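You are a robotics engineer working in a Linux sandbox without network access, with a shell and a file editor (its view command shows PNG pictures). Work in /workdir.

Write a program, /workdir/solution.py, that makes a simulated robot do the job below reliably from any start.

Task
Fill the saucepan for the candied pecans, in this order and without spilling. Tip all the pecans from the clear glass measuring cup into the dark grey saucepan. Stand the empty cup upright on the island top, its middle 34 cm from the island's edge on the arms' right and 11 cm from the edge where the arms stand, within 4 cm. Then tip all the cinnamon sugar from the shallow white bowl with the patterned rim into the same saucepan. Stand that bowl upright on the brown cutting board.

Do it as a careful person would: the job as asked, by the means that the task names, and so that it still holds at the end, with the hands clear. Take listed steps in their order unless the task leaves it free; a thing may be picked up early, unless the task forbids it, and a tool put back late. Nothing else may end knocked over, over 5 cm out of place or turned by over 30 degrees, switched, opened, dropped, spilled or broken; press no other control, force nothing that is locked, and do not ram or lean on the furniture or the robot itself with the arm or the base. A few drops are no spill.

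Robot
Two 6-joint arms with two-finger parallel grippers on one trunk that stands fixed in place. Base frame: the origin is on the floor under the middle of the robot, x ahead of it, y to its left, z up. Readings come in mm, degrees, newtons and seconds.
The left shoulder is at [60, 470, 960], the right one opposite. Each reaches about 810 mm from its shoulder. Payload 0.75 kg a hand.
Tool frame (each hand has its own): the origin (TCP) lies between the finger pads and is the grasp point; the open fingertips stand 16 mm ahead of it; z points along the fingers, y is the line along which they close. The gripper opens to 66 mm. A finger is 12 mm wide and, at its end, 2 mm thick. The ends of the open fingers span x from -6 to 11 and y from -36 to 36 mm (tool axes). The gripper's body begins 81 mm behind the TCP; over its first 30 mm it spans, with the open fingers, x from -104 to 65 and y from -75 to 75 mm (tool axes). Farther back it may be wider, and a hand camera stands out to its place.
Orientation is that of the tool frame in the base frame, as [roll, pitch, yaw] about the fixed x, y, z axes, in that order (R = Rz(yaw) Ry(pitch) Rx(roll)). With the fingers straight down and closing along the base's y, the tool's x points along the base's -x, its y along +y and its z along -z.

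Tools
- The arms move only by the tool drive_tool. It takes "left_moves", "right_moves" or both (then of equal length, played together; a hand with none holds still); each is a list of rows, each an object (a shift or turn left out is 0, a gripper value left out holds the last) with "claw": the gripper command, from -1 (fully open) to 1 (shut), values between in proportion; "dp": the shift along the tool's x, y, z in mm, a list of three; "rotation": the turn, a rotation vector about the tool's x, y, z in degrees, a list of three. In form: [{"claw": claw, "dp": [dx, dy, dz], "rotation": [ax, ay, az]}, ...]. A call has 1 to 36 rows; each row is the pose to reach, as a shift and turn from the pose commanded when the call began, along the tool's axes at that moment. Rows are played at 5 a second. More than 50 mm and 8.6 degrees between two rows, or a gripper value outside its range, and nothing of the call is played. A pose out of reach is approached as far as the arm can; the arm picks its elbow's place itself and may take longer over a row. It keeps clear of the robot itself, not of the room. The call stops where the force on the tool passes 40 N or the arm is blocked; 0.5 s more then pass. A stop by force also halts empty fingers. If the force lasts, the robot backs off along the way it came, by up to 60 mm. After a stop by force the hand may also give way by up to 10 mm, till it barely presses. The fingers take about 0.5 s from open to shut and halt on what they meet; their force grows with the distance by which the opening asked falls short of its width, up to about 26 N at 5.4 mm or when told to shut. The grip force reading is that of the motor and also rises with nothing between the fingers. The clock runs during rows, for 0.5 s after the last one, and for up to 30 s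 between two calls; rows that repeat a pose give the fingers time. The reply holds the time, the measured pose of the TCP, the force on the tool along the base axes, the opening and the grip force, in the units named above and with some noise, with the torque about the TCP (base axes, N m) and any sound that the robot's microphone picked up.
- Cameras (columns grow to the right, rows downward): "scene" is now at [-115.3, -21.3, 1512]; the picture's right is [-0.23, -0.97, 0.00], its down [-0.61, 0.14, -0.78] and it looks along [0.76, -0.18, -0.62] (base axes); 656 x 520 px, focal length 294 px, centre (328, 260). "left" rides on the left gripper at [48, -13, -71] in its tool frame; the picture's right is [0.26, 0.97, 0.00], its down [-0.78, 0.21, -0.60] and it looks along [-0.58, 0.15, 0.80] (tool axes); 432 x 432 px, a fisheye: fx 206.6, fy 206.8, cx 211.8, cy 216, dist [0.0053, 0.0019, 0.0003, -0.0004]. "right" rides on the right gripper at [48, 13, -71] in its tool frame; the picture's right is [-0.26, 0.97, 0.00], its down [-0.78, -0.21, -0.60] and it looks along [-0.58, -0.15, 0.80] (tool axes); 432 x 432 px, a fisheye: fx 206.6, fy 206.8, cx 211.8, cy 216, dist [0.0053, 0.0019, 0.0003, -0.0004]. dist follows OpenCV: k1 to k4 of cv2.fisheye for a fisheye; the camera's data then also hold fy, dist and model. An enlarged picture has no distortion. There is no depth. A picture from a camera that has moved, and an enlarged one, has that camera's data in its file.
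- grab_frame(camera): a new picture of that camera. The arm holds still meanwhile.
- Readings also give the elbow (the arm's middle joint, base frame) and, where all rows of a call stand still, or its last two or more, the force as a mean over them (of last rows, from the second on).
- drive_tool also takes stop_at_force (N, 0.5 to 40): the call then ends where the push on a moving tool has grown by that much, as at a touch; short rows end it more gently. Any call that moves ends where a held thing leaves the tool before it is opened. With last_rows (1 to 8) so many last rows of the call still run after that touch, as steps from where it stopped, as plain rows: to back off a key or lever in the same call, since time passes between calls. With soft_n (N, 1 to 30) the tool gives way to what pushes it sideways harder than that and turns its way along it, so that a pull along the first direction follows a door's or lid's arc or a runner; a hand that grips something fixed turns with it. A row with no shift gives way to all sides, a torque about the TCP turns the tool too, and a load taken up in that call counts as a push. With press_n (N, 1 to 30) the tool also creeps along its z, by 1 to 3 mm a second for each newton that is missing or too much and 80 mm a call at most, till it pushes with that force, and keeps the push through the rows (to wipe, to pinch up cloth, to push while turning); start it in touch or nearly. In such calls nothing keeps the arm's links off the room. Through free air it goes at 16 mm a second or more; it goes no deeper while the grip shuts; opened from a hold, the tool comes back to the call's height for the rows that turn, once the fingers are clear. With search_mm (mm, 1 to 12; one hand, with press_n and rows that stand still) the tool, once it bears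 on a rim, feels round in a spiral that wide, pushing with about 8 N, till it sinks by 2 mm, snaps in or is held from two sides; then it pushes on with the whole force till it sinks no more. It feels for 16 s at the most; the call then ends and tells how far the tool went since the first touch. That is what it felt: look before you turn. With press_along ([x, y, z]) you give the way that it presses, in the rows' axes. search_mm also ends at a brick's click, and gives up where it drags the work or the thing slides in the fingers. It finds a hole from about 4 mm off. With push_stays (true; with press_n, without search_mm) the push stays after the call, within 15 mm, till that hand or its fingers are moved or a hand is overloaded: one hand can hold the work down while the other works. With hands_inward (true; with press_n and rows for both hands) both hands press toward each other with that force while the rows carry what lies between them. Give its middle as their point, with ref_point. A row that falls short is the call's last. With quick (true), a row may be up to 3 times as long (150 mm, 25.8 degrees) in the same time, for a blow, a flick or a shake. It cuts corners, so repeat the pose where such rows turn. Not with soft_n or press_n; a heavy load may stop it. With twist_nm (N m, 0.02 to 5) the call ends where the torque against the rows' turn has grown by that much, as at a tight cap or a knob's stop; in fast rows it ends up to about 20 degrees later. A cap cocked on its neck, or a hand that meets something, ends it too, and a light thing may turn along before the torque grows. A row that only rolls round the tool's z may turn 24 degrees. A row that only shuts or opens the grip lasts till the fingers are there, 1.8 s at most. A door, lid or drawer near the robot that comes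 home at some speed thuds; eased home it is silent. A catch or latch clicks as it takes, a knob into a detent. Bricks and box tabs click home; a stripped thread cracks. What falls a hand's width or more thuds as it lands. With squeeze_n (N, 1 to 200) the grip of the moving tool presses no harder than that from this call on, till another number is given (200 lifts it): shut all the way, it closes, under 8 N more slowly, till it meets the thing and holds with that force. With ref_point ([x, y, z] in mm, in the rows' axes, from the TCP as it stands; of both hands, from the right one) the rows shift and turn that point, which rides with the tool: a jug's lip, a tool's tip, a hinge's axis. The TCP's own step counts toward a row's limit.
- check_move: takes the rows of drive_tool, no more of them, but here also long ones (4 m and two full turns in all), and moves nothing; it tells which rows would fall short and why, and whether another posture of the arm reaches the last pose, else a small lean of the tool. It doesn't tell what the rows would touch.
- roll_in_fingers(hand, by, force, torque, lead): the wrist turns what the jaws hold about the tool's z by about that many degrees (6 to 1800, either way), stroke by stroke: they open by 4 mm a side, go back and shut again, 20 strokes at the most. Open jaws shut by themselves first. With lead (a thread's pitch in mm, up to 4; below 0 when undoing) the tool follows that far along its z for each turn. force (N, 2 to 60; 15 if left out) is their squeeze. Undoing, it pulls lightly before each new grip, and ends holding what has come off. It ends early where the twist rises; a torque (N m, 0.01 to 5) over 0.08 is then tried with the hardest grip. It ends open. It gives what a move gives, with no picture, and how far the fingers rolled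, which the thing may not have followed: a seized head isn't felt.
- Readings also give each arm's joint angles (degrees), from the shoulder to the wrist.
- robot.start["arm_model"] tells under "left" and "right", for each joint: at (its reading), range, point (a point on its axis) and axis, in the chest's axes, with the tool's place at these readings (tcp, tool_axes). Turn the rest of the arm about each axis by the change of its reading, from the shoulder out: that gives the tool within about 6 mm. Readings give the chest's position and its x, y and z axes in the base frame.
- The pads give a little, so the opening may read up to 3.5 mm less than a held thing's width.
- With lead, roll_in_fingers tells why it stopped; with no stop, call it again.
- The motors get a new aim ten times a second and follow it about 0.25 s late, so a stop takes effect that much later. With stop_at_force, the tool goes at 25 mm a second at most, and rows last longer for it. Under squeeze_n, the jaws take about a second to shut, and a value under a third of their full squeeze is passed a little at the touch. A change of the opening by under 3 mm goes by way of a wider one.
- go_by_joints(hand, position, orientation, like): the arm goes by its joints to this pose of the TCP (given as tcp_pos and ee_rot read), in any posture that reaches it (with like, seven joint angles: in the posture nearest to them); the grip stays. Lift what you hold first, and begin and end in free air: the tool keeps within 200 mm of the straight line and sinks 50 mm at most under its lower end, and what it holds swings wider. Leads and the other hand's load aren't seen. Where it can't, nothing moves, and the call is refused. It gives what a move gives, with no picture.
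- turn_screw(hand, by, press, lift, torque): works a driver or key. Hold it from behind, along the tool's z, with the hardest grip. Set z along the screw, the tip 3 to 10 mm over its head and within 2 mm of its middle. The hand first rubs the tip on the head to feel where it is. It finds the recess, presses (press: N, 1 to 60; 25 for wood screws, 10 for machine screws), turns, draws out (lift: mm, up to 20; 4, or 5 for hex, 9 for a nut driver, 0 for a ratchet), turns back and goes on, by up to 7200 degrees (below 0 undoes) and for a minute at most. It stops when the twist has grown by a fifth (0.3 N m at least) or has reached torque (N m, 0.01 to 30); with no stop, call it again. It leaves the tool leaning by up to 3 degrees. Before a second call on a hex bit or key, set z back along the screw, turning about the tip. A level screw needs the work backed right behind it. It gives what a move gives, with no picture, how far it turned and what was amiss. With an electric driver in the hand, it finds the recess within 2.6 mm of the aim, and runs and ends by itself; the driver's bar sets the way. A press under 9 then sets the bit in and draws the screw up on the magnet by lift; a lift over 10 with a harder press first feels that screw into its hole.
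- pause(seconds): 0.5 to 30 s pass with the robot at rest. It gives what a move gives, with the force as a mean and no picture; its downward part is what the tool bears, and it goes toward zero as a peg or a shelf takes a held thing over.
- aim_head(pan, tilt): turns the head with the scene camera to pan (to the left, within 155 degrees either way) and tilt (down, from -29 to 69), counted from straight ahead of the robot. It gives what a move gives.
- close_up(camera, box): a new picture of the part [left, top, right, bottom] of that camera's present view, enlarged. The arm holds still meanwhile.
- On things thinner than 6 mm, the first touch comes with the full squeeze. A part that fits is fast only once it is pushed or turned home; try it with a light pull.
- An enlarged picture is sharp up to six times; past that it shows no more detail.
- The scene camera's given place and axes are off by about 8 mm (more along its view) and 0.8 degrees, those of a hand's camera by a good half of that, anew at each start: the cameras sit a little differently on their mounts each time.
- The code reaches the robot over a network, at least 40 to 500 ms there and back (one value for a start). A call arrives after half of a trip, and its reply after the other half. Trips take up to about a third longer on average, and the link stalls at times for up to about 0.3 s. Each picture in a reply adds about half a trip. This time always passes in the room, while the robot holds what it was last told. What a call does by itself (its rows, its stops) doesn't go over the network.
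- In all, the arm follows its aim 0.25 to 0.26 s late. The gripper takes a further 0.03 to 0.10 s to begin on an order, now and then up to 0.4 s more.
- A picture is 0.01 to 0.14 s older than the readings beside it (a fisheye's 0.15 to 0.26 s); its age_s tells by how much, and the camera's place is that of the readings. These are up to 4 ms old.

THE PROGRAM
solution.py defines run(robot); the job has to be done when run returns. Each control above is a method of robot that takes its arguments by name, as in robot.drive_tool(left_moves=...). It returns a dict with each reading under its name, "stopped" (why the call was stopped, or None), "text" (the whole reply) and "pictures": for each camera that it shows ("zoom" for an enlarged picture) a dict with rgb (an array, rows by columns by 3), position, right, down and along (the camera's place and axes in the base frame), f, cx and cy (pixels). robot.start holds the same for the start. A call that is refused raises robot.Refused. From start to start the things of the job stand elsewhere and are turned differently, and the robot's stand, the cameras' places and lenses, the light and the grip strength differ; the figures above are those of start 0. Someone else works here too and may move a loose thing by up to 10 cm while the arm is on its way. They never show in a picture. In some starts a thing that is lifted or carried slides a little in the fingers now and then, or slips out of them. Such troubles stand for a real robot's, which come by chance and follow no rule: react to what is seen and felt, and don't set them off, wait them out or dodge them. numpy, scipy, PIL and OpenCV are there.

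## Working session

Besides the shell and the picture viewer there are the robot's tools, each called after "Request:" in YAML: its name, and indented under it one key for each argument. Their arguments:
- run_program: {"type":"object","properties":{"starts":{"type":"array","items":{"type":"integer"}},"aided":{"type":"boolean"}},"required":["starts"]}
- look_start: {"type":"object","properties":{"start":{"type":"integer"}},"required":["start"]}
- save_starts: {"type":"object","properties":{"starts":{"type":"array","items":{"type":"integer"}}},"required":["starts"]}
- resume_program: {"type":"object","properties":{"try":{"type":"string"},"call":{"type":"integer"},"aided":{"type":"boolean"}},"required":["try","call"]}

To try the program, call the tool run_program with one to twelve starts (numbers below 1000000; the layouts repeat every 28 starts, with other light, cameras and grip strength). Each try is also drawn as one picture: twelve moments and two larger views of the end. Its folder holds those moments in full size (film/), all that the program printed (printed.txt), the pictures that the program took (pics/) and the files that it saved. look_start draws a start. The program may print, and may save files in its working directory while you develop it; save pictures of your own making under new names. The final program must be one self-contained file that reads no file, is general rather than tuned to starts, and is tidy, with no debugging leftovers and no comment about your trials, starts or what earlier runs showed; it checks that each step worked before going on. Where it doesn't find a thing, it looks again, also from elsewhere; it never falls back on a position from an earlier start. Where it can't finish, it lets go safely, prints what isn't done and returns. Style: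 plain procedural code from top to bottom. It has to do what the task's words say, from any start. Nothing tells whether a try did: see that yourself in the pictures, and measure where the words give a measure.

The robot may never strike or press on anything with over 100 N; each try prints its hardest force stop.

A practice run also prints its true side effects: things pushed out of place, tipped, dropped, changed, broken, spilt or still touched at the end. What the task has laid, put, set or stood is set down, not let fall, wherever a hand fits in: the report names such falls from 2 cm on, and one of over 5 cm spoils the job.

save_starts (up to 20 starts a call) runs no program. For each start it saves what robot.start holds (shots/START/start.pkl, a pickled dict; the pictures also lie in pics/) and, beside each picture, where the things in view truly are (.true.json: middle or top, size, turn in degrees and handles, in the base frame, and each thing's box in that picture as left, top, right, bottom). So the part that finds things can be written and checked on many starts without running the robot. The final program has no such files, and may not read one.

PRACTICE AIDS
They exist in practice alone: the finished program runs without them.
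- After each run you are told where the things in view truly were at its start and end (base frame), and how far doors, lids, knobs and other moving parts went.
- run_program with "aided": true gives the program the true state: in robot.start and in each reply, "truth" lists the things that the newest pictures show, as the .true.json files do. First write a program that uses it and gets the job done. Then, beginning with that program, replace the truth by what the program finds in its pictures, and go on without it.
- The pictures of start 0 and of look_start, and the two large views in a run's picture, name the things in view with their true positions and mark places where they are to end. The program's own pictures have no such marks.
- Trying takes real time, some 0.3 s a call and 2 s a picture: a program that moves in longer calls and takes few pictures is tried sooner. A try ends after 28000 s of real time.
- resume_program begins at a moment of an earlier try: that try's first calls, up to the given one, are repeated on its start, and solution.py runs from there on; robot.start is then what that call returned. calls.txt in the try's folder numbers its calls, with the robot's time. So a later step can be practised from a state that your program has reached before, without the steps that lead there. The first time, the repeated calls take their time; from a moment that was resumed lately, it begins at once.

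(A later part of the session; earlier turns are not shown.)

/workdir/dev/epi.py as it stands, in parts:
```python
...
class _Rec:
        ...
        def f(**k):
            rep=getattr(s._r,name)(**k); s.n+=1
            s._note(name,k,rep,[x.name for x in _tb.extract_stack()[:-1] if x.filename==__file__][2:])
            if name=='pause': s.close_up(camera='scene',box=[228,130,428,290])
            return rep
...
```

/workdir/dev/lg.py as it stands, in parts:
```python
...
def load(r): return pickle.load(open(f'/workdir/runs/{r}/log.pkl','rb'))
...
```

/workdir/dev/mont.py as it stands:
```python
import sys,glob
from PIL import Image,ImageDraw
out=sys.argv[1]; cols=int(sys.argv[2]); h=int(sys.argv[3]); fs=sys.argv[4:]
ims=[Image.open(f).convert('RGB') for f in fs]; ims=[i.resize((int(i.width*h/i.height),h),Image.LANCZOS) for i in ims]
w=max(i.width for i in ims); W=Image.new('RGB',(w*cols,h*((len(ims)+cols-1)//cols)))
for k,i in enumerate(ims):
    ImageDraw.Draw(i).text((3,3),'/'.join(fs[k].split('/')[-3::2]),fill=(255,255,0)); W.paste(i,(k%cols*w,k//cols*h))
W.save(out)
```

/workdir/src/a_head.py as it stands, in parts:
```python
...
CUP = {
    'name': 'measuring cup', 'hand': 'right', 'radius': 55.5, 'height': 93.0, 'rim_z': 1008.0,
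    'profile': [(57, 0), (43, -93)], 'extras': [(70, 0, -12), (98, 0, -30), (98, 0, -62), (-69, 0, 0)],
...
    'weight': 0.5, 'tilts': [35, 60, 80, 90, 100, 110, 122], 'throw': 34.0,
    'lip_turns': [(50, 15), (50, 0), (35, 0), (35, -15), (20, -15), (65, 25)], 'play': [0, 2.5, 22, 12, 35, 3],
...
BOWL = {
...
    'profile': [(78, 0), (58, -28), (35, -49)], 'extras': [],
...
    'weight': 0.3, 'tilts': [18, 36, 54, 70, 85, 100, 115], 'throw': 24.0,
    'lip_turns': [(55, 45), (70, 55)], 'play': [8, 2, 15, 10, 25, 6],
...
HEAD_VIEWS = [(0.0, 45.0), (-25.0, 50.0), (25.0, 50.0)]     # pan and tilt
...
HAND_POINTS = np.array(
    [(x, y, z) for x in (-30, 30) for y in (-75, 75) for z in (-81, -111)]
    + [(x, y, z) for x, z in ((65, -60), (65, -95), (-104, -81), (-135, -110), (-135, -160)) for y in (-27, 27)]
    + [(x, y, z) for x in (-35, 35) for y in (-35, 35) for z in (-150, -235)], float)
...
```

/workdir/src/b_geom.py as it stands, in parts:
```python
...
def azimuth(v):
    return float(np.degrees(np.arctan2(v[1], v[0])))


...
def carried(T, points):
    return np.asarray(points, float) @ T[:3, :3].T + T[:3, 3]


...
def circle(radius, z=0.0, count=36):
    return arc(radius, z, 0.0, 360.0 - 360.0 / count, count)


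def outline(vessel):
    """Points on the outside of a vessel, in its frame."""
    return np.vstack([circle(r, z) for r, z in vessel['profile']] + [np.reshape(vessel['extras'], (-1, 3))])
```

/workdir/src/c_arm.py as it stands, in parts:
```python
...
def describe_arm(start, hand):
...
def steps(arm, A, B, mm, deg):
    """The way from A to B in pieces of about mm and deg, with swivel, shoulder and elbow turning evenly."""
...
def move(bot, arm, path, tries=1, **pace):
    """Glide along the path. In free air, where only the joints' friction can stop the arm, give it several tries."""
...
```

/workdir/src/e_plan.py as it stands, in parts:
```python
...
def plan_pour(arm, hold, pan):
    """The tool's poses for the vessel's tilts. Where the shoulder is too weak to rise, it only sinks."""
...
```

View /workdir/dev/m.png

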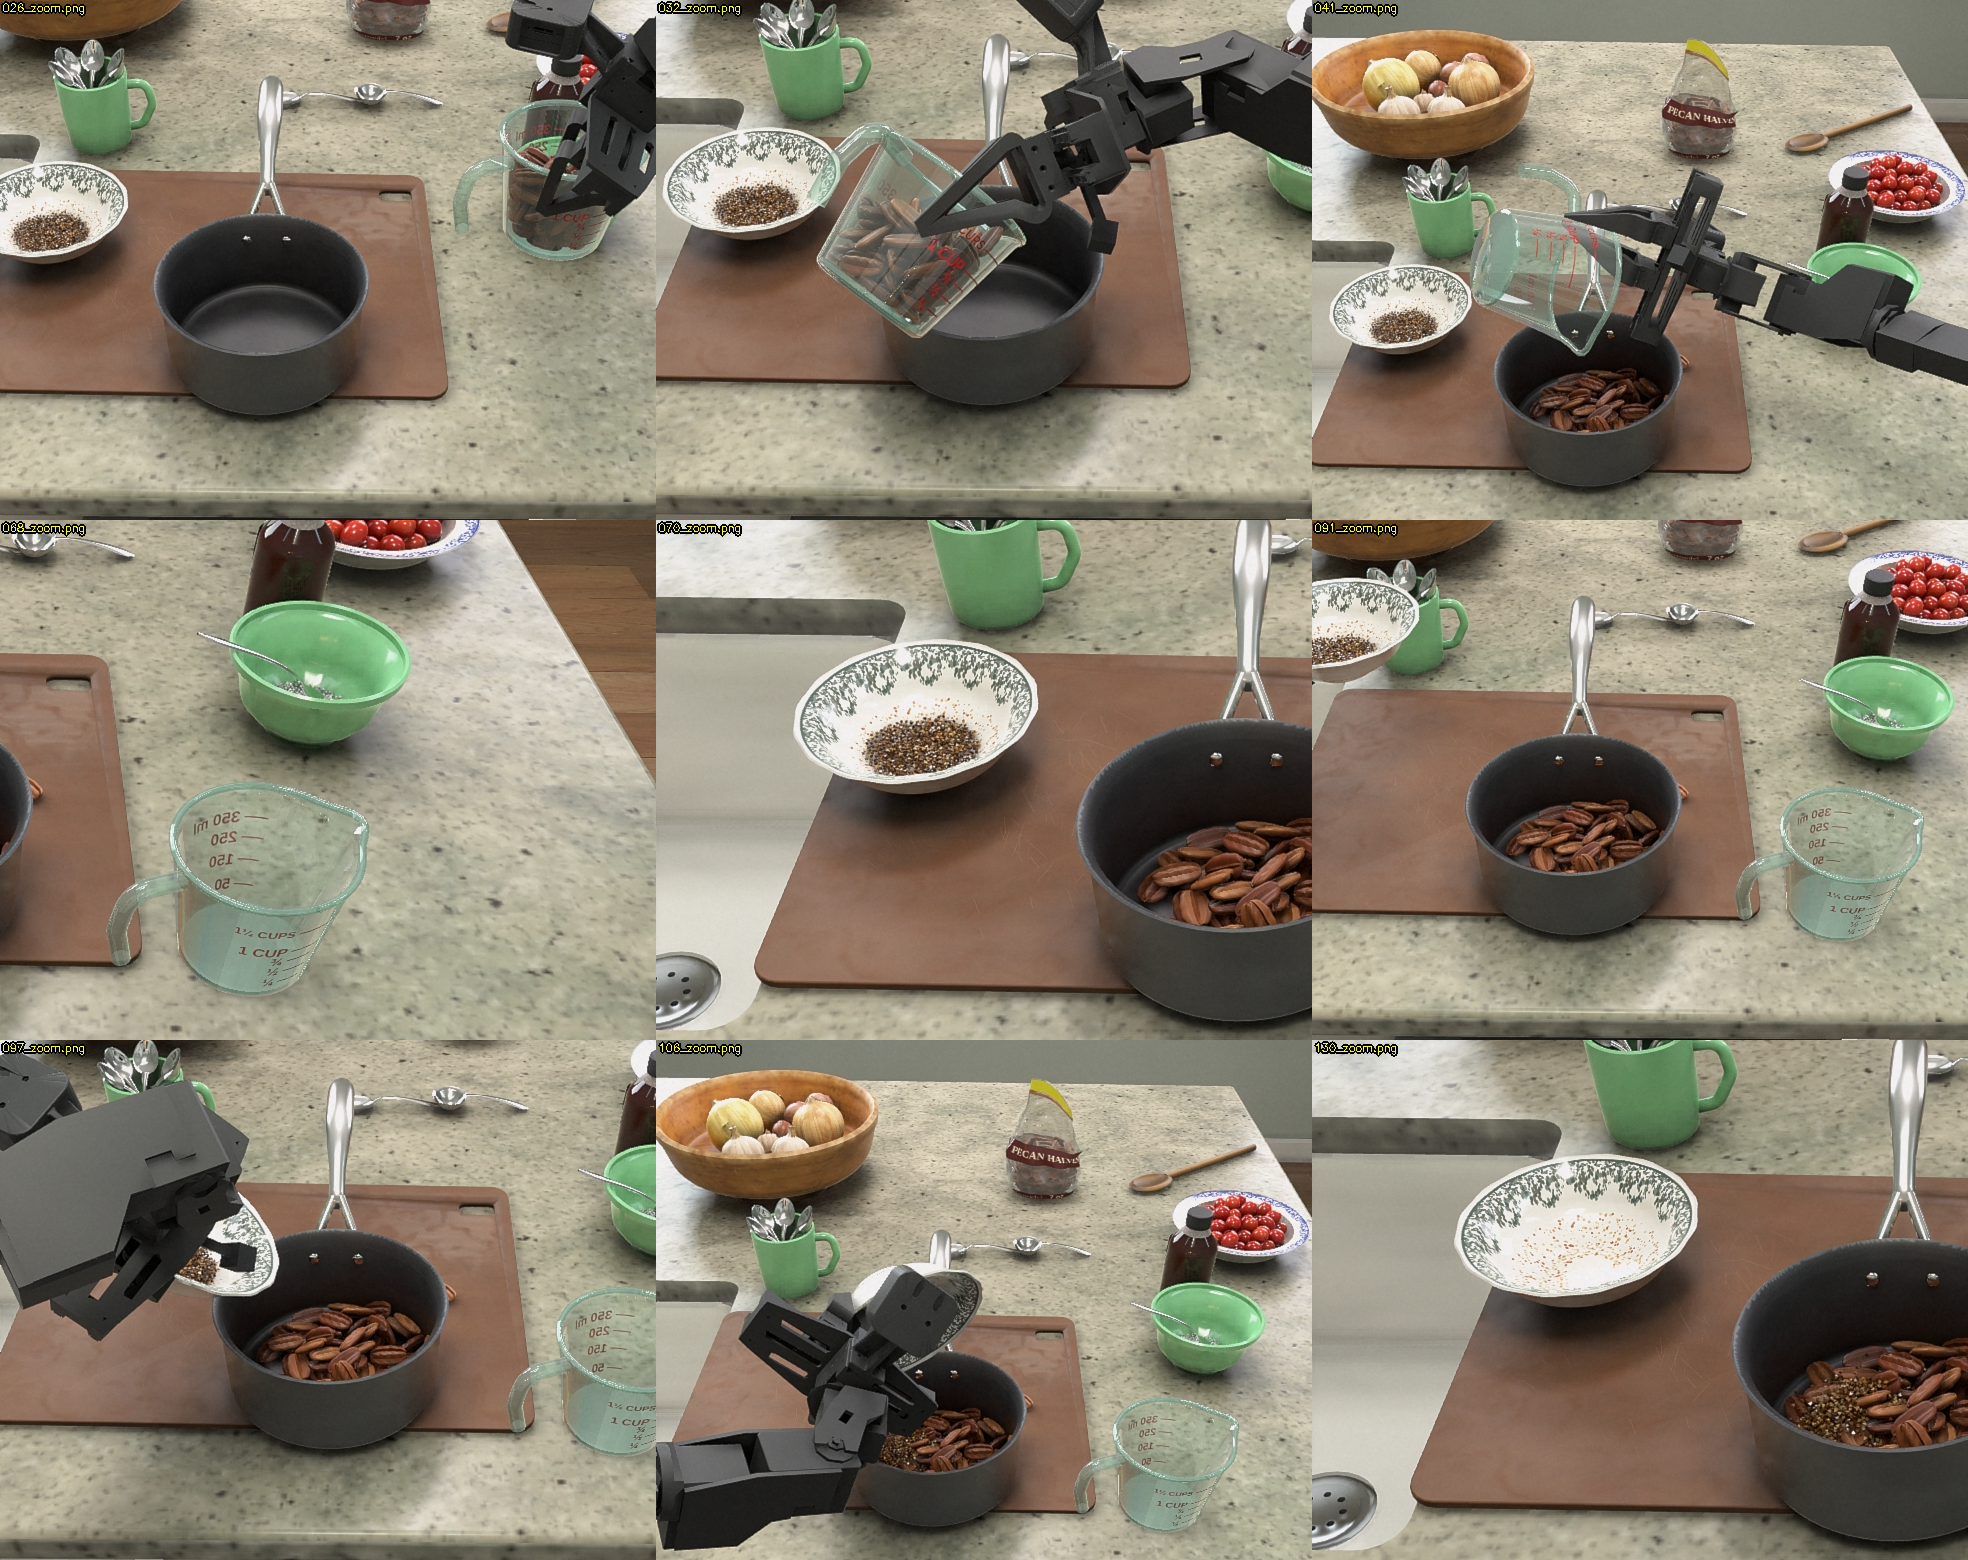

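```bash
cd /workdir/dev; python3 lg.py 021_start31 12 40 | cut -c1-200; sed -n 24,36p ../runs/021_start31/calls.txt | cut -c1-250; cat > ../solution.py <<'EOF'
def run(robot):
    robot.close_up(camera='scene',box=[268,160,388,256])
    robot.grab_frame(camera='right')
EOF
```

```text
12 t11 pick_up p[ 447 -175  982] sag[-0.3  0.7 -0.5  1. ] F[1 1 7] w33.0 V[ 484 -179  961] y-75 t0 z[ 915 1008] PAN[548  47 988] y0  
13 t13 pick_up>set_claw p[ 447 -176  980] sag[-0.3  1.   0.3  1.1] F[4 3 9] w8.8 V[ 484 -181  963] y-77 t3 z[ 914 1013]  
14    pic right pick_up>measure_grip  [0.86 [ 496 -195 1005] yaw107 tilt3] d22 y0 h-0 t0 s-0
15 t15 lift p[ 445 -177 1002] sag[-0.3  1.   0.3  1.1] F[  3   1 -14] w5.8 V[ 482 -175  984] y-66 t6 z[ 927 1040]  
16    pic right lift>measure_grip  [0.86 [ 491 -197 1030] yaw109 tilt8] d26 y-1 h-1 t9 s-1
17 t16 lift p[ 446 -177 1038] sag[-0.4  1.6 -0.2  2.1] F[-13 -10 -10] w5.4 V[ 482 -178 1018] y-67 t1 z[ 971 1065]  
18    pic right lift>measure_grip  [0.88 [ 494 -195 1065] yaw107 tilt3] d26 y-1 h-1 t9 s-1
19 t18 lift p[ 447 -178 1069] sag[-0.6  1.1 -1.3  1.3] F[ -7  -6 -12] w5.4 V[ 483 -178 1049] y-67 t1 z[1001 1097]  
20    pic right lift>measure_grip  [0.89 [ 495 -194 1096] yaw108 tilt3] d25 y-0 h-2 t8 s-3
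21 t20 lift p[ 445 -175 1100] sag[ 0.   1.1 -1.4  1.2] F[ -5  -3 -14] w5.4 V[ 480 -176 1080] y-69 t0 z[1033 1127]  
22    pic right lift>measure_grip  [0.92 [ 495 -192 1125] yaw108 tilt1] d23 y0 h-1 t8 s-4
23    pic zoom tip_out>find  [0.94 [ 461   59 1006] yaw0 tilt0]
24 t24 tip_out p[ 251  -23 1131] sag[-1.5  1.2 -0.8  1. ] F[-12 -14 -13] w5.1 V[ 265    7 1108] y-26 t34 z[1024 1191]  
25    pic right tip_out>measure_grip  [0.89 [ 306    0 1128] yaw152 tilt33] d22 y2 h-2 t7 s-6
26 t28 tip_out p[ 338   66 1134] sag[-2.3  1.5  0.2  3.3] F[-12 -11  -6] w4.8 V[ 354   96 1115] y-47 t59 z[1022 1207]  
27    pic right tip_out>measure_grip  [0.85 [ 394   70 1115] yaw127 tilt57] d21 y3 h-6 t8 s-6
28    pic zoom tip_out>pan_has_moved  [0.39 [ 458   57 1006] yaw0 tilt0] [0.39 [ 458   57 1006] yaw0 tilt0]
29 t32 tip_out p[ 384   85 1133] sag[-0.6  1.7  1.   4.8] F[-9 -8 -4] w4.8 V[ 395  112 1109] y-115 t79 z[1008 1209]  
30 t40 tip_out p[ 465   64 1145] sag[-0.6  1.7  1.   4.8] F[12 11 -3] w4.8 V[ 464   95 1125] y-174 t114 z[1023 1228]  
31 t42 tip_out p[ 469   54 1150] sag[-0.6  1.7  1.   4.8] F[10 10 -2] w4.8 V[ 468   86 1133] y-178 t120 z[1031 1236]  
32 t44 tip_out p[ 470   54 1150] sag[-0.6  1.7  1.   4.8] F[ 9  6 -5] w4.8 V[ 469   86 1133] y-178 t120 z[1031 1236]  
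33 t46 tip_out p[ 470   54 1149] sag[-0.6  1.7  1.   4.8] F[ 9  6 -4] w4.8 V[ 468   87 1133] y-178 t120 z[1031 1236]  
34    pic zoom tip_out 
35 t48 tip_out p[ 345   18 1150] sag[-0.6  1.7  1.   4.8] F[ 4  4 -5] w4.8 V[ 321   41 1135] y-139 t120 z[1032 1238]  
36 t50 tip_out p[ 337   11 1185] sag[-0.6  1.7  1.   4.8] F[16 12 -7] w4.8 V[ 313   34 1171] y-139 t120 z[1068 1274]  
37 t55 tip_out p[ 247  -25 1153] sag[-0.6  1.7  1.   4.8] F[ 6  5 -6] w4.8 V[ 260    6 1132] y-23 t35 z[1048 1216]  
38 t56 tip_out p[ 248  -23 1131] sag[-0.6  1.7  1.   4.8] F[12 11  2] w4.8 V[ 261    7 1109] y-23 t35 z[1025 1193]  
39 t60 tip_out p[ 442 -174 1096] sag[-0.6  1.7  1.   4.8] F[17 12  3] w4.8 V[ 478 -172 1078] y-64 t2 z[1028 1127]  
40    pic right measure_grip  [0.78 [ 495 -187 1118] yaw113 tilt2] d20 y3 h-3 t7 s-8
24 24.4 s drive_tool
25 24.5 s grab_frame
26 28.3 s drive_tool
27 28.3 s grab_frame
28 28.8 s close_up
29 32.5 s drive_tool
30 40.3 s drive_tool
31 41.7 s drive_tool
32 43.9 s drive_tool
33 45.5 s pause
34 45.6 s close_up
35 48.3 s drive_tool
36 49.5 s drive_tool
```

Request:
resume_program:
  try: "021_start31"
  call: 29
  aided: true

```text
start 31: the program ran to its end; ended at 33 s after 2 calls; force stops 0; side effects: measuring cup tipped; measuring cup is still touched; measuring cup does not stay where it was left; picture: runs/022_start31/film.png
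truly, at the start (base frame, mm): glass measuring cup middle [484.0, -179.0, 961.0], turned -75.0 degrees; saucepan middle [548.0, 47.0, 988.0], turned 0.0 degrees; island top middle [940.0, 427.0, 898.0], turned 90.0 degrees; patterned bowl middle [608.0, 266.0, 946.0], turned 85.0 degrees
truly, at the end (base frame, mm): glass measuring cup middle [396.0, 112.0, 1108.0], turned -115.0 degrees; saucepan middle [548.0, 47.0, 988.0], turned 0.0 degrees; island top middle [940.0, 427.0, 898.0], turned 90.0 degrees; patterned bowl middle [608.0, 266.0, 946.0], turned 85.0 degrees; cutting board top [572.0, 106.0, 921.0], turned 90.0 degrees; cutting board middle [572.0, 106.0, 918.0], turned 89.0 degrees
truly, parts that move: island top drawer slides from 0 (shut) to 390 (open) mm: 0 at the start, 0 to 0 on the way, 0 at the end
```

Request:
resume_program:
  try: "021_start31"
  call: 30
  aided: true

```text
start 31: the program ran to its end; ended at 41 s after 2 calls; force stops 0; side effects: measuring cup tipped; measuring cup is still touched; picture: runs/023_start31/film.png
truly, at the start (base frame, mm): glass measuring cup middle [484.0, -179.0, 961.0], turned -75.0 degrees; saucepan middle [548.0, 47.0, 988.0], turned 0.0 degrees; island top middle [940.0, 427.0, 898.0], turned 90.0 degrees; patterned bowl middle [608.0, 266.0, 946.0], turned 85.0 degrees
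truly, at the end (base frame, mm): glass measuring cup middle [465.0, 95.0, 1125.0], turned -174.0 degrees; saucepan middle [548.0, 47.0, 988.0], turned 0.0 degrees; island top middle [940.0, 427.0, 898.0], turned 90.0 degrees; patterned bowl middle [608.0, 266.0, 946.0], turned 85.0 degrees; cutting board middle [572.0, 106.0, 918.0], turned 89.0 degrees; tasting spoon middle [814.0, 248.0, 972.0], turned -112.0 degrees; sugar spoon middle [656.0, -235.0, 962.0], turned -88.0 degrees; small green bowl middle [656.0, -263.0, 949.0], turned 90.0 degrees; tasting spoon middle [816.0, 252.0, 971.0], turned -63.0 degrees; tasting spoon middle [807.0, 259.0, 971.0], turned 101.0 degrees; island top drawer middle [504.0, -120.0, 752.0], slid to 0.0 (shut 0.0, open 390.0); green mug middle [812.0, 240.0, 958.0], turned -84.0 degrees; tasting spoon middle [810.0, 262.0, 971.0], turned 52.0 degrees; tasting spoon middle [816.0, 260.0, 972.0], turned -6.0 degrees; bottle cap middle [767.0, -262.0, 1044.0], turned 98.0 degrees
truly, parts that move: island top drawer slides from 0 (shut) to 390 (open) mm: 0 at the start, 0 to 0 on the way, 0 at the end
```

```bash
cd /workdir/dev; ls ../runs/022_start31/pics ../runs/023_start31/pics; python3 mont.py m.png 2 520 $(ls ../runs/022_start31/pics/*_zoom.png | tail -1) $(ls ../runs/022_start31/pics/*_right.png | tail -1) $(ls ../runs/023_start31/pics/*_zoom.png | tail -1) $(ls ../runs/023_start31/pics/*_right.png | tail -1)
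```

```text
../runs/022_start31/pics:
036_zoom.json
036_zoom.png
037_right.json
037_right.png

../runs/023_start31/pics:
038_zoom.json
038_zoom.png
039_right.json
039_right.png
```

View /workdir/dev/m.png

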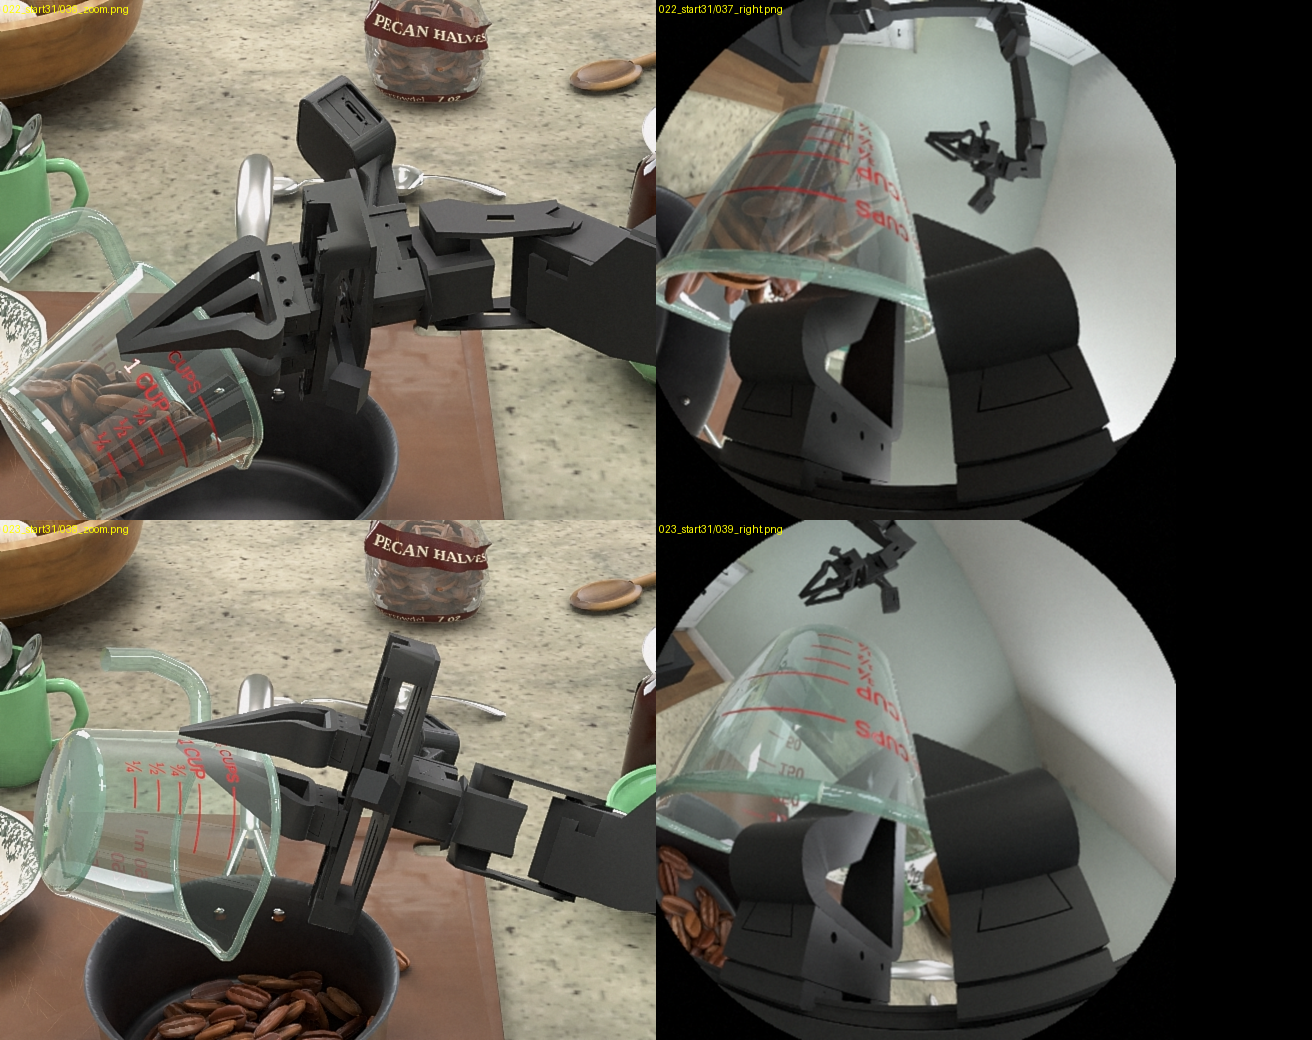

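```bash
cd /workdir/dev; cat > res.py <<'EOF'
"""res.py RUN CALL body.py: solution.py that resumes after CALL with bot/arm rebuilt"""
import sys,pickle,glob,base64,numpy as np
L=pickle.load(open(f'/workdir/runs/{sys.argv[1]}/log.pkl','rb')); n=int(sys.argv[2])
nxt=[d for d in L if d['n']>n and d['call']=='drive_tool'][0]; cur=[d for d in L if d['n']<=n and d['call']=='drive_tool'][-1]
st=pickle.load(open('/workdir/shots/0/start.pkl','rb'))
pan=[f['V'][:3,3] for d in L if d['n']<=n for f in d.get('fits',[]) if f['evidence']=='dark_grey' and 'find' in f['stack']]
S=dict(arm=dict(nxt['arm'],goal=cur['arm']['goal']),pan=pan[-1] if pan else None,start={k:v for k,v in L[0].items() if k not in('truth','fits')}|{'arm_model':st['arm_model']})
src=''.join(open(f).read() for f in sorted(glob.glob('/workdir/src/*.py')))
src+=f'''
import pickle,base64
STATE=pickle.loads(base64.b64decode({base64.b64encode(pickle.dumps(S))!r}))
def mount_error(s,h): return np.zeros(3)
def run(robot):
    bot={{'robot':robot,'now':robot.start,'view':HEAD_VIEWS[0],'offset':np.zeros(3)}}
    arm=describe_arm(STATE['start'],STATE['arm']['hand']); arm.update(STATE['arm']); pan=STATE['pan']; hold=arm['hold']
    if hold: hold['vessel']=CUP if hold['vessel']==CUP['name'] else BOWL
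'''+''.join('    '+l for l in open(sys.argv[3]))
open('/workdir/solution.py','w').write(src)
EOF
cat > body.py <<'EOF'
plan=plan_pour(arm,hold,pan)
for T,t in zip(plan,CUP['tilts']):
    V=T@np.linalg.inv(hold['grip']); rim=carried(V,circle(55.5,count=90)); lip=rim[rim[:,2].argmin()]
    print(t,'lip',(lip-pan).round(),'dir',round(azimuth(V[:3,2])),'hand low',(carried(T,HAND_POINTS)[:,2].min()-pan[2]).round(),'cup low',(carried(V,outline(CUP))[:,2].min()-pan[2]).round())
way=[T for A,B in zip(plan[2:],plan[3:]) for T in steps(arm,A,B,10,1.5)]
tl=[np.degrees(np.arccos((T@np.linalg.inv(hold['grip']))[2,2])) for T in way]
k=int(np.argmin(np.abs(np.array(tl)-109)))
move(bot,arm,way[:k+1],mm=10,deg=1.6,correct=False)
for i in range(12):
    robot.close_up(camera='scene',box=[268,185,388,281])
print([t for t in bot['now']['truth'] if 'cup' in t['name']])
EOF
python3 res.py 021_start31 29 body.py
```

```text
(no output)
```

Request:
resume_program:
  try: "021_start31"
  call: 29
  aided: true

```text
start 31: the program ran to its end; ended at 42 s after 13 calls; force stops 0; side effects: measuring cup tipped; measuring cup is still touched; picture: runs/024_start31/film.png
truly, at the start (base frame, mm): glass measuring cup middle [484.0, -179.0, 961.0], turned -75.0 degrees; saucepan middle [548.0, 47.0, 988.0], turned 0.0 degrees; island top middle [940.0, 427.0, 898.0], turned 90.0 degrees; patterned bowl middle [608.0, 266.0, 946.0], turned 85.0 degrees
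truly, at the end (base frame, mm): glass measuring cup middle [456.0, 103.0, 1127.0], turned -172.0 degrees; saucepan middle [548.0, 47.0, 988.0], turned 0.0 degrees; island top middle [940.0, 427.0, 898.0], turned 90.0 degrees; patterned bowl middle [608.0, 266.0, 946.0], turned 85.0 degrees; cutting board middle [572.0, 106.0, 918.0], turned 89.0 degrees; tasting spoon middle [814.0, 248.0, 972.0], turned -112.0 degrees; tasting spoon middle [807.0, 259.0, 971.0], turned 101.0 degrees; tasting spoon middle [816.0, 252.0, 971.0], turned -63.0 degrees; small green bowl middle [656.0, -263.0, 949.0], turned 90.0 degrees; green mug middle [812.0, 240.0, 958.0], turned -84.0 degrees; tasting spoon middle [810.0, 262.0, 971.0], turned 52.0 degrees; island top drawer middle [504.0, -120.0, 752.0], slid to 0.0 (shut 0.0, open 390.0); tasting spoon middle [816.0, 260.0, 972.0], turned -6.0 degrees
truly, parts that move: island top drawer slides from 0 (shut) to 390 (open) mm: 0 at the start, 0 to 0 on the way, 0 at the end
35 lip [-115.  -79.   93.] dir -26 hand low 107.0 cup low 24.0
60 lip [-51.  -3.  60.] dir -45 hand low 77.0 cup low 24.0
80 lip [-31.  17.  30.] dir -50 hand low 51.0 cup low 24.0
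90 lip [-25.  23.  25.] dir -54 hand low 47.0 cup low 24.0
100 lip [-18.  28.  32.] dir -59 hand low 54.0 cup low 31.0
110 lip [-17.  29.  30.] dir -64 hand low 38.0 cup low 29.0
122 lip [-15.  30.  55.] dir -65 hand low 24.0 cup low 54.0
[{'name': 'glass measuring cup', 'centre': [456.0, 103.0, 1128.0], 'size': [157.0, 110.0, 93.0], 'yaw': -171.0, 'tilt': 112, 'foot_top_z': [1025.0, 1230.0], 'handles': [[518.0, 102.0, 1164.0]]}]
```

```bash
cd /workdir; ls src dev runs | head -120; wc -l src/*
```

```text
dev:
body.py
core.py
d_stub.py
data.py
ds.py
ends.py
epi.py
exp1.py
exp2.py
exp3.py
exp4.py
exp5.py
exp6.py
exp7.py
exp8.py
exp9.py
expc.py
expp.py
kin.py
lg.py
m.png
m0.png
m1.png
m_left.png
m_right.png
mk.sh
mont.py
mounts.pkl
o0.txt
o1.txt
ov.py
res.py
scan.py
showlog.py
t1.py
t10.py
t11.py
t12.py
t13.py
t14.py
t15.py
t16.py
t2.py
t3.py
t4.py
t5.py
t6.py
t7.py
t8.py
t9.py
tau.py
tplan.py

runs:
003_start0
004_start0
005_start0
006_start0
007_start0
008_start0
009_start0
009_start1
009_start2
010_start1
010_start3
010_start5
011_start1
012_start0
013_start0
014_start1
014_start10
014_start11
014_start12
014_start2
014_start3
014_start4
014_start5
014_start6
014_start7
014_start8
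014_start9
015_start10
015_start13
015_start14
015_start15
015_start16
015_start17
015_start18
015_start19
015_start20
015_start21
015_start22
015_start23
016_start17
017_start10
018_start10
018_start17
018_start2
018_start20
019_start24
019_start25
019_start26
019_start27
019_start28
019_start29
019_start30
019_start31
019_start32
019_start33
019_start38
019_start45
020_start0
020_start17
021_start1
021_start10
021_start2
021_start20
021_start3
021_start30
   59 src/a_head.py
   59 src/b_geom.py
  149 src/c_arm.py
  176 src/d1_match.py
  133 src/d2_look.py
   94 src/e_plan.py
  201 src/f_task.py
  871 total
```

```bash
cd /workdir; cat src/a_head.py src/b_geom.py src/c_arm.py
```

```text
"""Tip the pecans and then the cinnamon sugar into the saucepan, and stand the empty vessels down.

Both vessels are wider than the gripper, so each is pinched by its wall. Lengths are in mm, angles in degrees.
A vessel's frame has its origin in the middle of the rim and z up its axis; the cup's x points at its handle.
"""
import itertools

import cv2
import numpy as np
from scipy.optimize import least_squares
from scipy.spatial.transform import Rotation

X, Y, UP = np.eye(3)

# The kitchen and the job.
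COUNTER_Z = 915.0
BOARD_Z, BOARD_HALF = 921.0, np.array([162.0, 222.0])
PAN_RIM_Z, PAN_RADIUS = 1006.0, 91.0
CUP_FROM_RIGHT, CUP_FROM_FRONT = 340.0, 110.0
CUP_MIDDLE = 14.0       # from its axis towards its handle
CUP = {
    'name': 'measuring cup', 'hand': 'right', 'radius': 55.5, 'height': 93.0, 'rim_z': 1008.0,
    'profile': [(57, 0), (43, -93)], 'extras': [(70, 0, -12), (98, 0, -30), (98, 0, -62), (-69, 0, 0)],
    'wall': 8.0, 'slant': 33.0, 'depth': 20.0, 'pinch_turn': -47.0, 'keep_off': [(0, 55), (180, 25)],
    'weight': 0.5, 'tilts': [35, 60, 80, 90, 100, 110, 122], 'throw': 34.0,
    'lip_turns': [(50, 15), (50, 0), (35, 0), (35, -15), (20, -15), (65, 25)], 'play': [0, 2.5, 22, 12, 35, 3],
    'landmark': "island's corner",
}
BOWL = {
    'name': 'bowl', 'hand': 'left', 'radius': 73.0, 'height': 49.0, 'rim_z': 970.0,
    'profile': [(78, 0), (58, -28), (35, -49)], 'extras': [],
    'wall': 35.0, 'slant': 0.0, 'depth': 17.0, 'pinch_turn': 0.0, 'keep_off': [],
    'weight': 0.3, 'tilts': [18, 36, 54, 70, 85, 100, 115], 'throw': 24.0,
    'lip_turns': [(55, 45), (70, 55)], 'play': [8, 2, 15, 10, 25, 6],
    'landmark': 'cutting board',
}

# The arms.
REACH = 556.0           # shoulder to wrist; farther out, joint friction alone reads as an overload
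EASY_REACH = 525.0
CLEARANCE = 24.0        # kept over the pan's rim
LIFTABLE = 1540.0       # the most leverage that a shoulder can still raise
FREE_SAG = np.array([0.0, 0.6, -0.3, 0.0, 0.0, 0.0])        # in stictions, as is the most that is believed
MOST_SAG = np.array([4.0, 2.2, 2.5, 6.0, 6.0, 6.0])
ATTEMPTS = 6
HEAD_VIEWS = [(0.0, 45.0), (-25.0, 50.0), (25.0, 50.0)]     # pan and tilt
LOOKOUT_Z = 1170.0
HALF_OPEN, SHUT = 0.0, 1.0
FOREARM_TO_TOOL = np.array([[0.0, 0, 1], [0, 1, 0], [-1, 0, 0]])
HAND_POINTS = np.array(
    [(x, y, z) for x in (-30, 30) for y in (-75, 75) for z in (-81, -111)]
    + [(x, y, z) for x, z in ((65, -60), (65, -95), (-104, -81), (-135, -110), (-135, -160)) for y in (-27, 27)]
    + [(x, y, z) for x in (-35, 35) for y in (-35, 35) for z in (-150, -235)], float)


class Setback(Exception):
    """A step didn't work."""


# ---------------------------------------------------------------- geometry

def unit(v):
    return np.asarray(v, float) / np.linalg.norm(v)


def heading(deg):
    a = np.radians(deg)
    return np.stack([np.cos(a), np.sin(a), np.zeros_like(a, float)], -1)


def azimuth(v):
    return float(np.degrees(np.arctan2(v[1], v[0])))


def wrap(deg):
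    return (deg + 180.0) % 360.0 - 180.0


def turn(axis, deg):
    return Rotation.from_rotvec(unit(axis) * deg, degrees=True).as_matrix()


def rotvec(R):
    return Rotation.from_matrix(R).as_rotvec(degrees=True)


def pose(R, p):
    T = np.eye(4)
    T[:3, :3], T[:3, 3] = R, p
    return T


def shifted(T, d):
    return pose(T[:3, :3], T[:3, 3] + d)


def carried(T, points):
    return np.asarray(points, float) @ T[:3, :3].T + T[:3, 3]


def gap(A, B):
    """Distance and angle between two poses."""
    return np.linalg.norm(A[:3, 3] - B[:3, 3]), np.linalg.norm(rotvec(A[:3, :3] @ B[:3, :3].T))


def arc(radius, z, first, last, count):
    return radius * heading(np.linspace(first, last, count)) + z * UP


def circle(radius, z=0.0, count=36):
    return arc(radius, z, 0.0, 360.0 - 360.0 / count, count)


def outline(vessel):
    """Points on the outside of a vessel, in its frame."""
    return np.vstack([circle(r, z) for r, z in vessel['profile']] + [np.reshape(vessel['extras'], (-1, 3))])


# ---------------------------------------------------------------- arms

def describe_arm(start, hand):
    model, home = start['arm_model'][hand], tool_pose(start, hand)
    shoulder, elbow, wrist = (np.array(model['point'][i]) for i in (1, 3, 5))
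    return {
        'hand': hand, 'shoulder': shoulder + start['chest position'],
        'links': [np.linalg.norm(a - b) for a, b in ((shoulder, elbow), (elbow, wrist), (wrist, model['tcp']))],
        'home': home, 'goal': home, 'aim': home, 'sag': FREE_SAG, 'hold': None, 'way_out': UP,
        'mount': mount_error(start, hand),
    }


def tool_pose(reply, hand):
    R = Rotation.from_euler('xyz', reply[hand + '_ee_rot'], degrees=True).as_matrix()
    return pose(R, reply[hand + '_tcp_pos'])


def wrist_offset(arm, T):
    return T[:3, 3] - arm['links'][2] * T[:3, 2] - arm['shoulder']


def arm_angles(arm, T):
    """Swivel, shoulder, elbow, forearm roll, wrist bend and hand roll that put the tool at T."""
    upper, fore = arm['links'][:2]
    w = wrist_offset(arm, T)
    d = min(np.linalg.norm(w), upper + fore - 0.1)
    at_shoulder = np.degrees(np.arccos((d * d + upper ** 2 - fore ** 2) / (2 * d * upper)))
    at_wrist = np.degrees(np.arccos((d * d + fore ** 2 - upper ** 2) / (2 * d * fore)))
    rise = np.degrees(np.arctan2(w[2], np.hypot(w[0], w[1])))
    forearm = turn(UP, azimuth(w)) @ turn(Y, at_wrist - rise)
    wrist = Rotation.from_matrix(forearm.T @ T[:3, :3] @ FOREARM_TO_TOOL.T).as_euler('XYX', degrees=True)
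    return np.r_[azimuth(w), rise + at_shoulder, at_shoulder + at_wrist, wrist]


def arm_pose(arm, q):
    upper = turn(UP, q[0]) @ turn(Y, -q[1])
    forearm = upper @ turn(Y, q[2])
    R = forearm @ Rotation.from_euler('XYX', q[3:], degrees=True).as_matrix() @ FOREARM_TO_TOOL
    return pose(R, arm['shoulder'] + np.array(arm['links']) @ [upper[:, 0], forearm[:, 0], R[:, 2]])


def on_wrist(arm, q, R):
    """The tool's pose with swivel, shoulder and elbow at q and the tool turned as R."""
    straight = arm_pose(arm, np.r_[q[:3], 0.0, 0.0, 0.0])
    return pose(R, straight[:3, 3] + arm['links'][2] * (R[:, 2] - straight[:3, 2]))


def steps(arm, A, B, mm, deg):
    """The way from A to B in pieces of about mm and deg, with swivel, shoulder and elbow turning evenly."""
    far, angle = gap(A, B)
    count = max(1, int(np.ceil(max(far / mm, angle / deg))))
    qa, qb, spin = arm_angles(arm, A), arm_angles(arm, B), Rotation.from_matrix(B[:3, :3] @ A[:3, :3].T).as_rotvec()
    return [on_wrist(arm, qa + s * (qb - qa), Rotation.from_rotvec(s * spin).as_matrix() @ A[:3, :3])
            for s in np.arange(1, count + 1) / count]


def strain(arm, poses):
    """By how many degrees the poses ask for an awkward wrist: 0 if they are all comfortable."""
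    q = np.array([arm_angles(arm, T) for T in poses])
    return max(0.0, 20 - q[:, 4].min(), q[:, 4].max() - 116, np.abs(q[:, [3, 5]]).max() - 162)


def within_reach(arm, T, reach=EASY_REACH):
    """T, drawn level towards the shoulder as far as it is beyond reach."""
    w = wrist_offset(arm, T)
    beyond = np.hypot(w[0], w[1]) - np.sqrt(max(reach ** 2 - w[2] ** 2, 0.0))
    return shifted(T, -max(beyond, 0.0) * heading(azimuth(w)))


def stiction(arm, T):
    """How far each joint's command must lead before the joint moves."""
    lever = np.linalg.norm((T[:3, 3] - arm['shoulder'])[:2])
    return np.array([0.15, 0.0022 * lever, 0.55, 0.4, 0.3, 0.3])


def here(bot, arm):
    return tool_pose(bot['now'], arm['hand'])


def held_pose(bot, arm):
    return here(bot, arm) @ np.linalg.inv(arm['hold']['grip'])


def play(bot, arm, aims, claw=None):
    """Send commanded poses to the arm. Returns why it stopped early, or None."""
    aims = [T for A, B in zip([arm['aim']] + aims, aims) for T in steps(arm, A, B, 40.0, 8.4)]
    for first in range(0, len(aims), 36):
        chunk = aims[first:first + 36]
        rows = []
        for T in chunk:
            D = np.linalg.inv(arm['aim']) @ T
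            rows.append({'dp': D[:3, 3].tolist(), 'rotation': rotvec(D[:3, :3]).tolist()})
            if claw is not None:
                rows[-1]['claw'] = claw
        bot['now'] = bot['robot'].drive_tool(**{arm['hand'] + '_moves': rows})
        if bot['now']['stopped']:
            arm['aim'] = arm['goal'] = here(bot, arm)
            return bot['now']['stopped']
        arm['aim'] = chunk[-1]
    return None


def glide(bot, arm, path, mm=25.0, deg=6.0, claw=None, correct=True):
    """Take the tool along the path, with each joint's command leading by its sag and its stiction.

    With correct, the move starts from where the tool has really got to, and the sag is learnt from where it ends.
    """
    origin = here(bot, arm) if correct else arm['goal']
    q, way, aims = arm_angles(arm, origin), np.zeros(6), []
    for T in [T for A, B in zip([origin] + path, path) for T in steps(arm, A, B, mm, deg)]:
        q_before, q = q, arm_angles(arm, T)
        way = np.clip(0.6 * way + wrap(q - q_before) / 0.2, -1, 1)
        aims.append(arm_pose(arm, q + stiction(arm, T) * (arm['sag'] + way)))
    arm['goal'] = path[-1]
    stopped = play(bot, arm, aims, claw)
    if correct and not stopped:
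        lag = wrap(arm_angles(arm, arm['aim']) - arm_angles(arm, here(bot, arm)))
        arm['sag'] = np.clip(lag / stiction(arm, arm['goal']) - way, -MOST_SAG, MOST_SAG)
    return stopped


def move(bot, arm, path, tries=1, **pace):
    """Glide along the path. In free air, where only the joints' friction can stop the arm, give it several tries."""
    for _ in range(tries):
        origin = here(bot, arm)
        stopped = glide(bot, arm, path, **pace)
        if not stopped:
            return
        if 'force' not in stopped:
            break
        path = [T for A, B in zip([origin] + path, path) for T in steps(arm, A, B, 20.0, 6.0)]
        path = path[int(np.argmin([np.dot(gap(T, here(bot, arm)), (1, 3)) for T in path])):]
    raise Setback(f"the {arm['hand']} arm was {stopped}")


def settle(bot, arm, T, within):
    """Correct the tool's place till it is that near to T; tells whether it is about there."""
    for _ in range(3):
        if gap(T, here(bot, arm))[0] < within or glide(bot, arm, [T], mm=8):
            break
    return gap(T, here(bot, arm))[0] < 2 * within


def set_claw(bot, arm, claw):
    play(bot, arm, [arm['aim']] * 4, claw)
    return bot['now'][arm['hand'] + '_gripper_width']
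```

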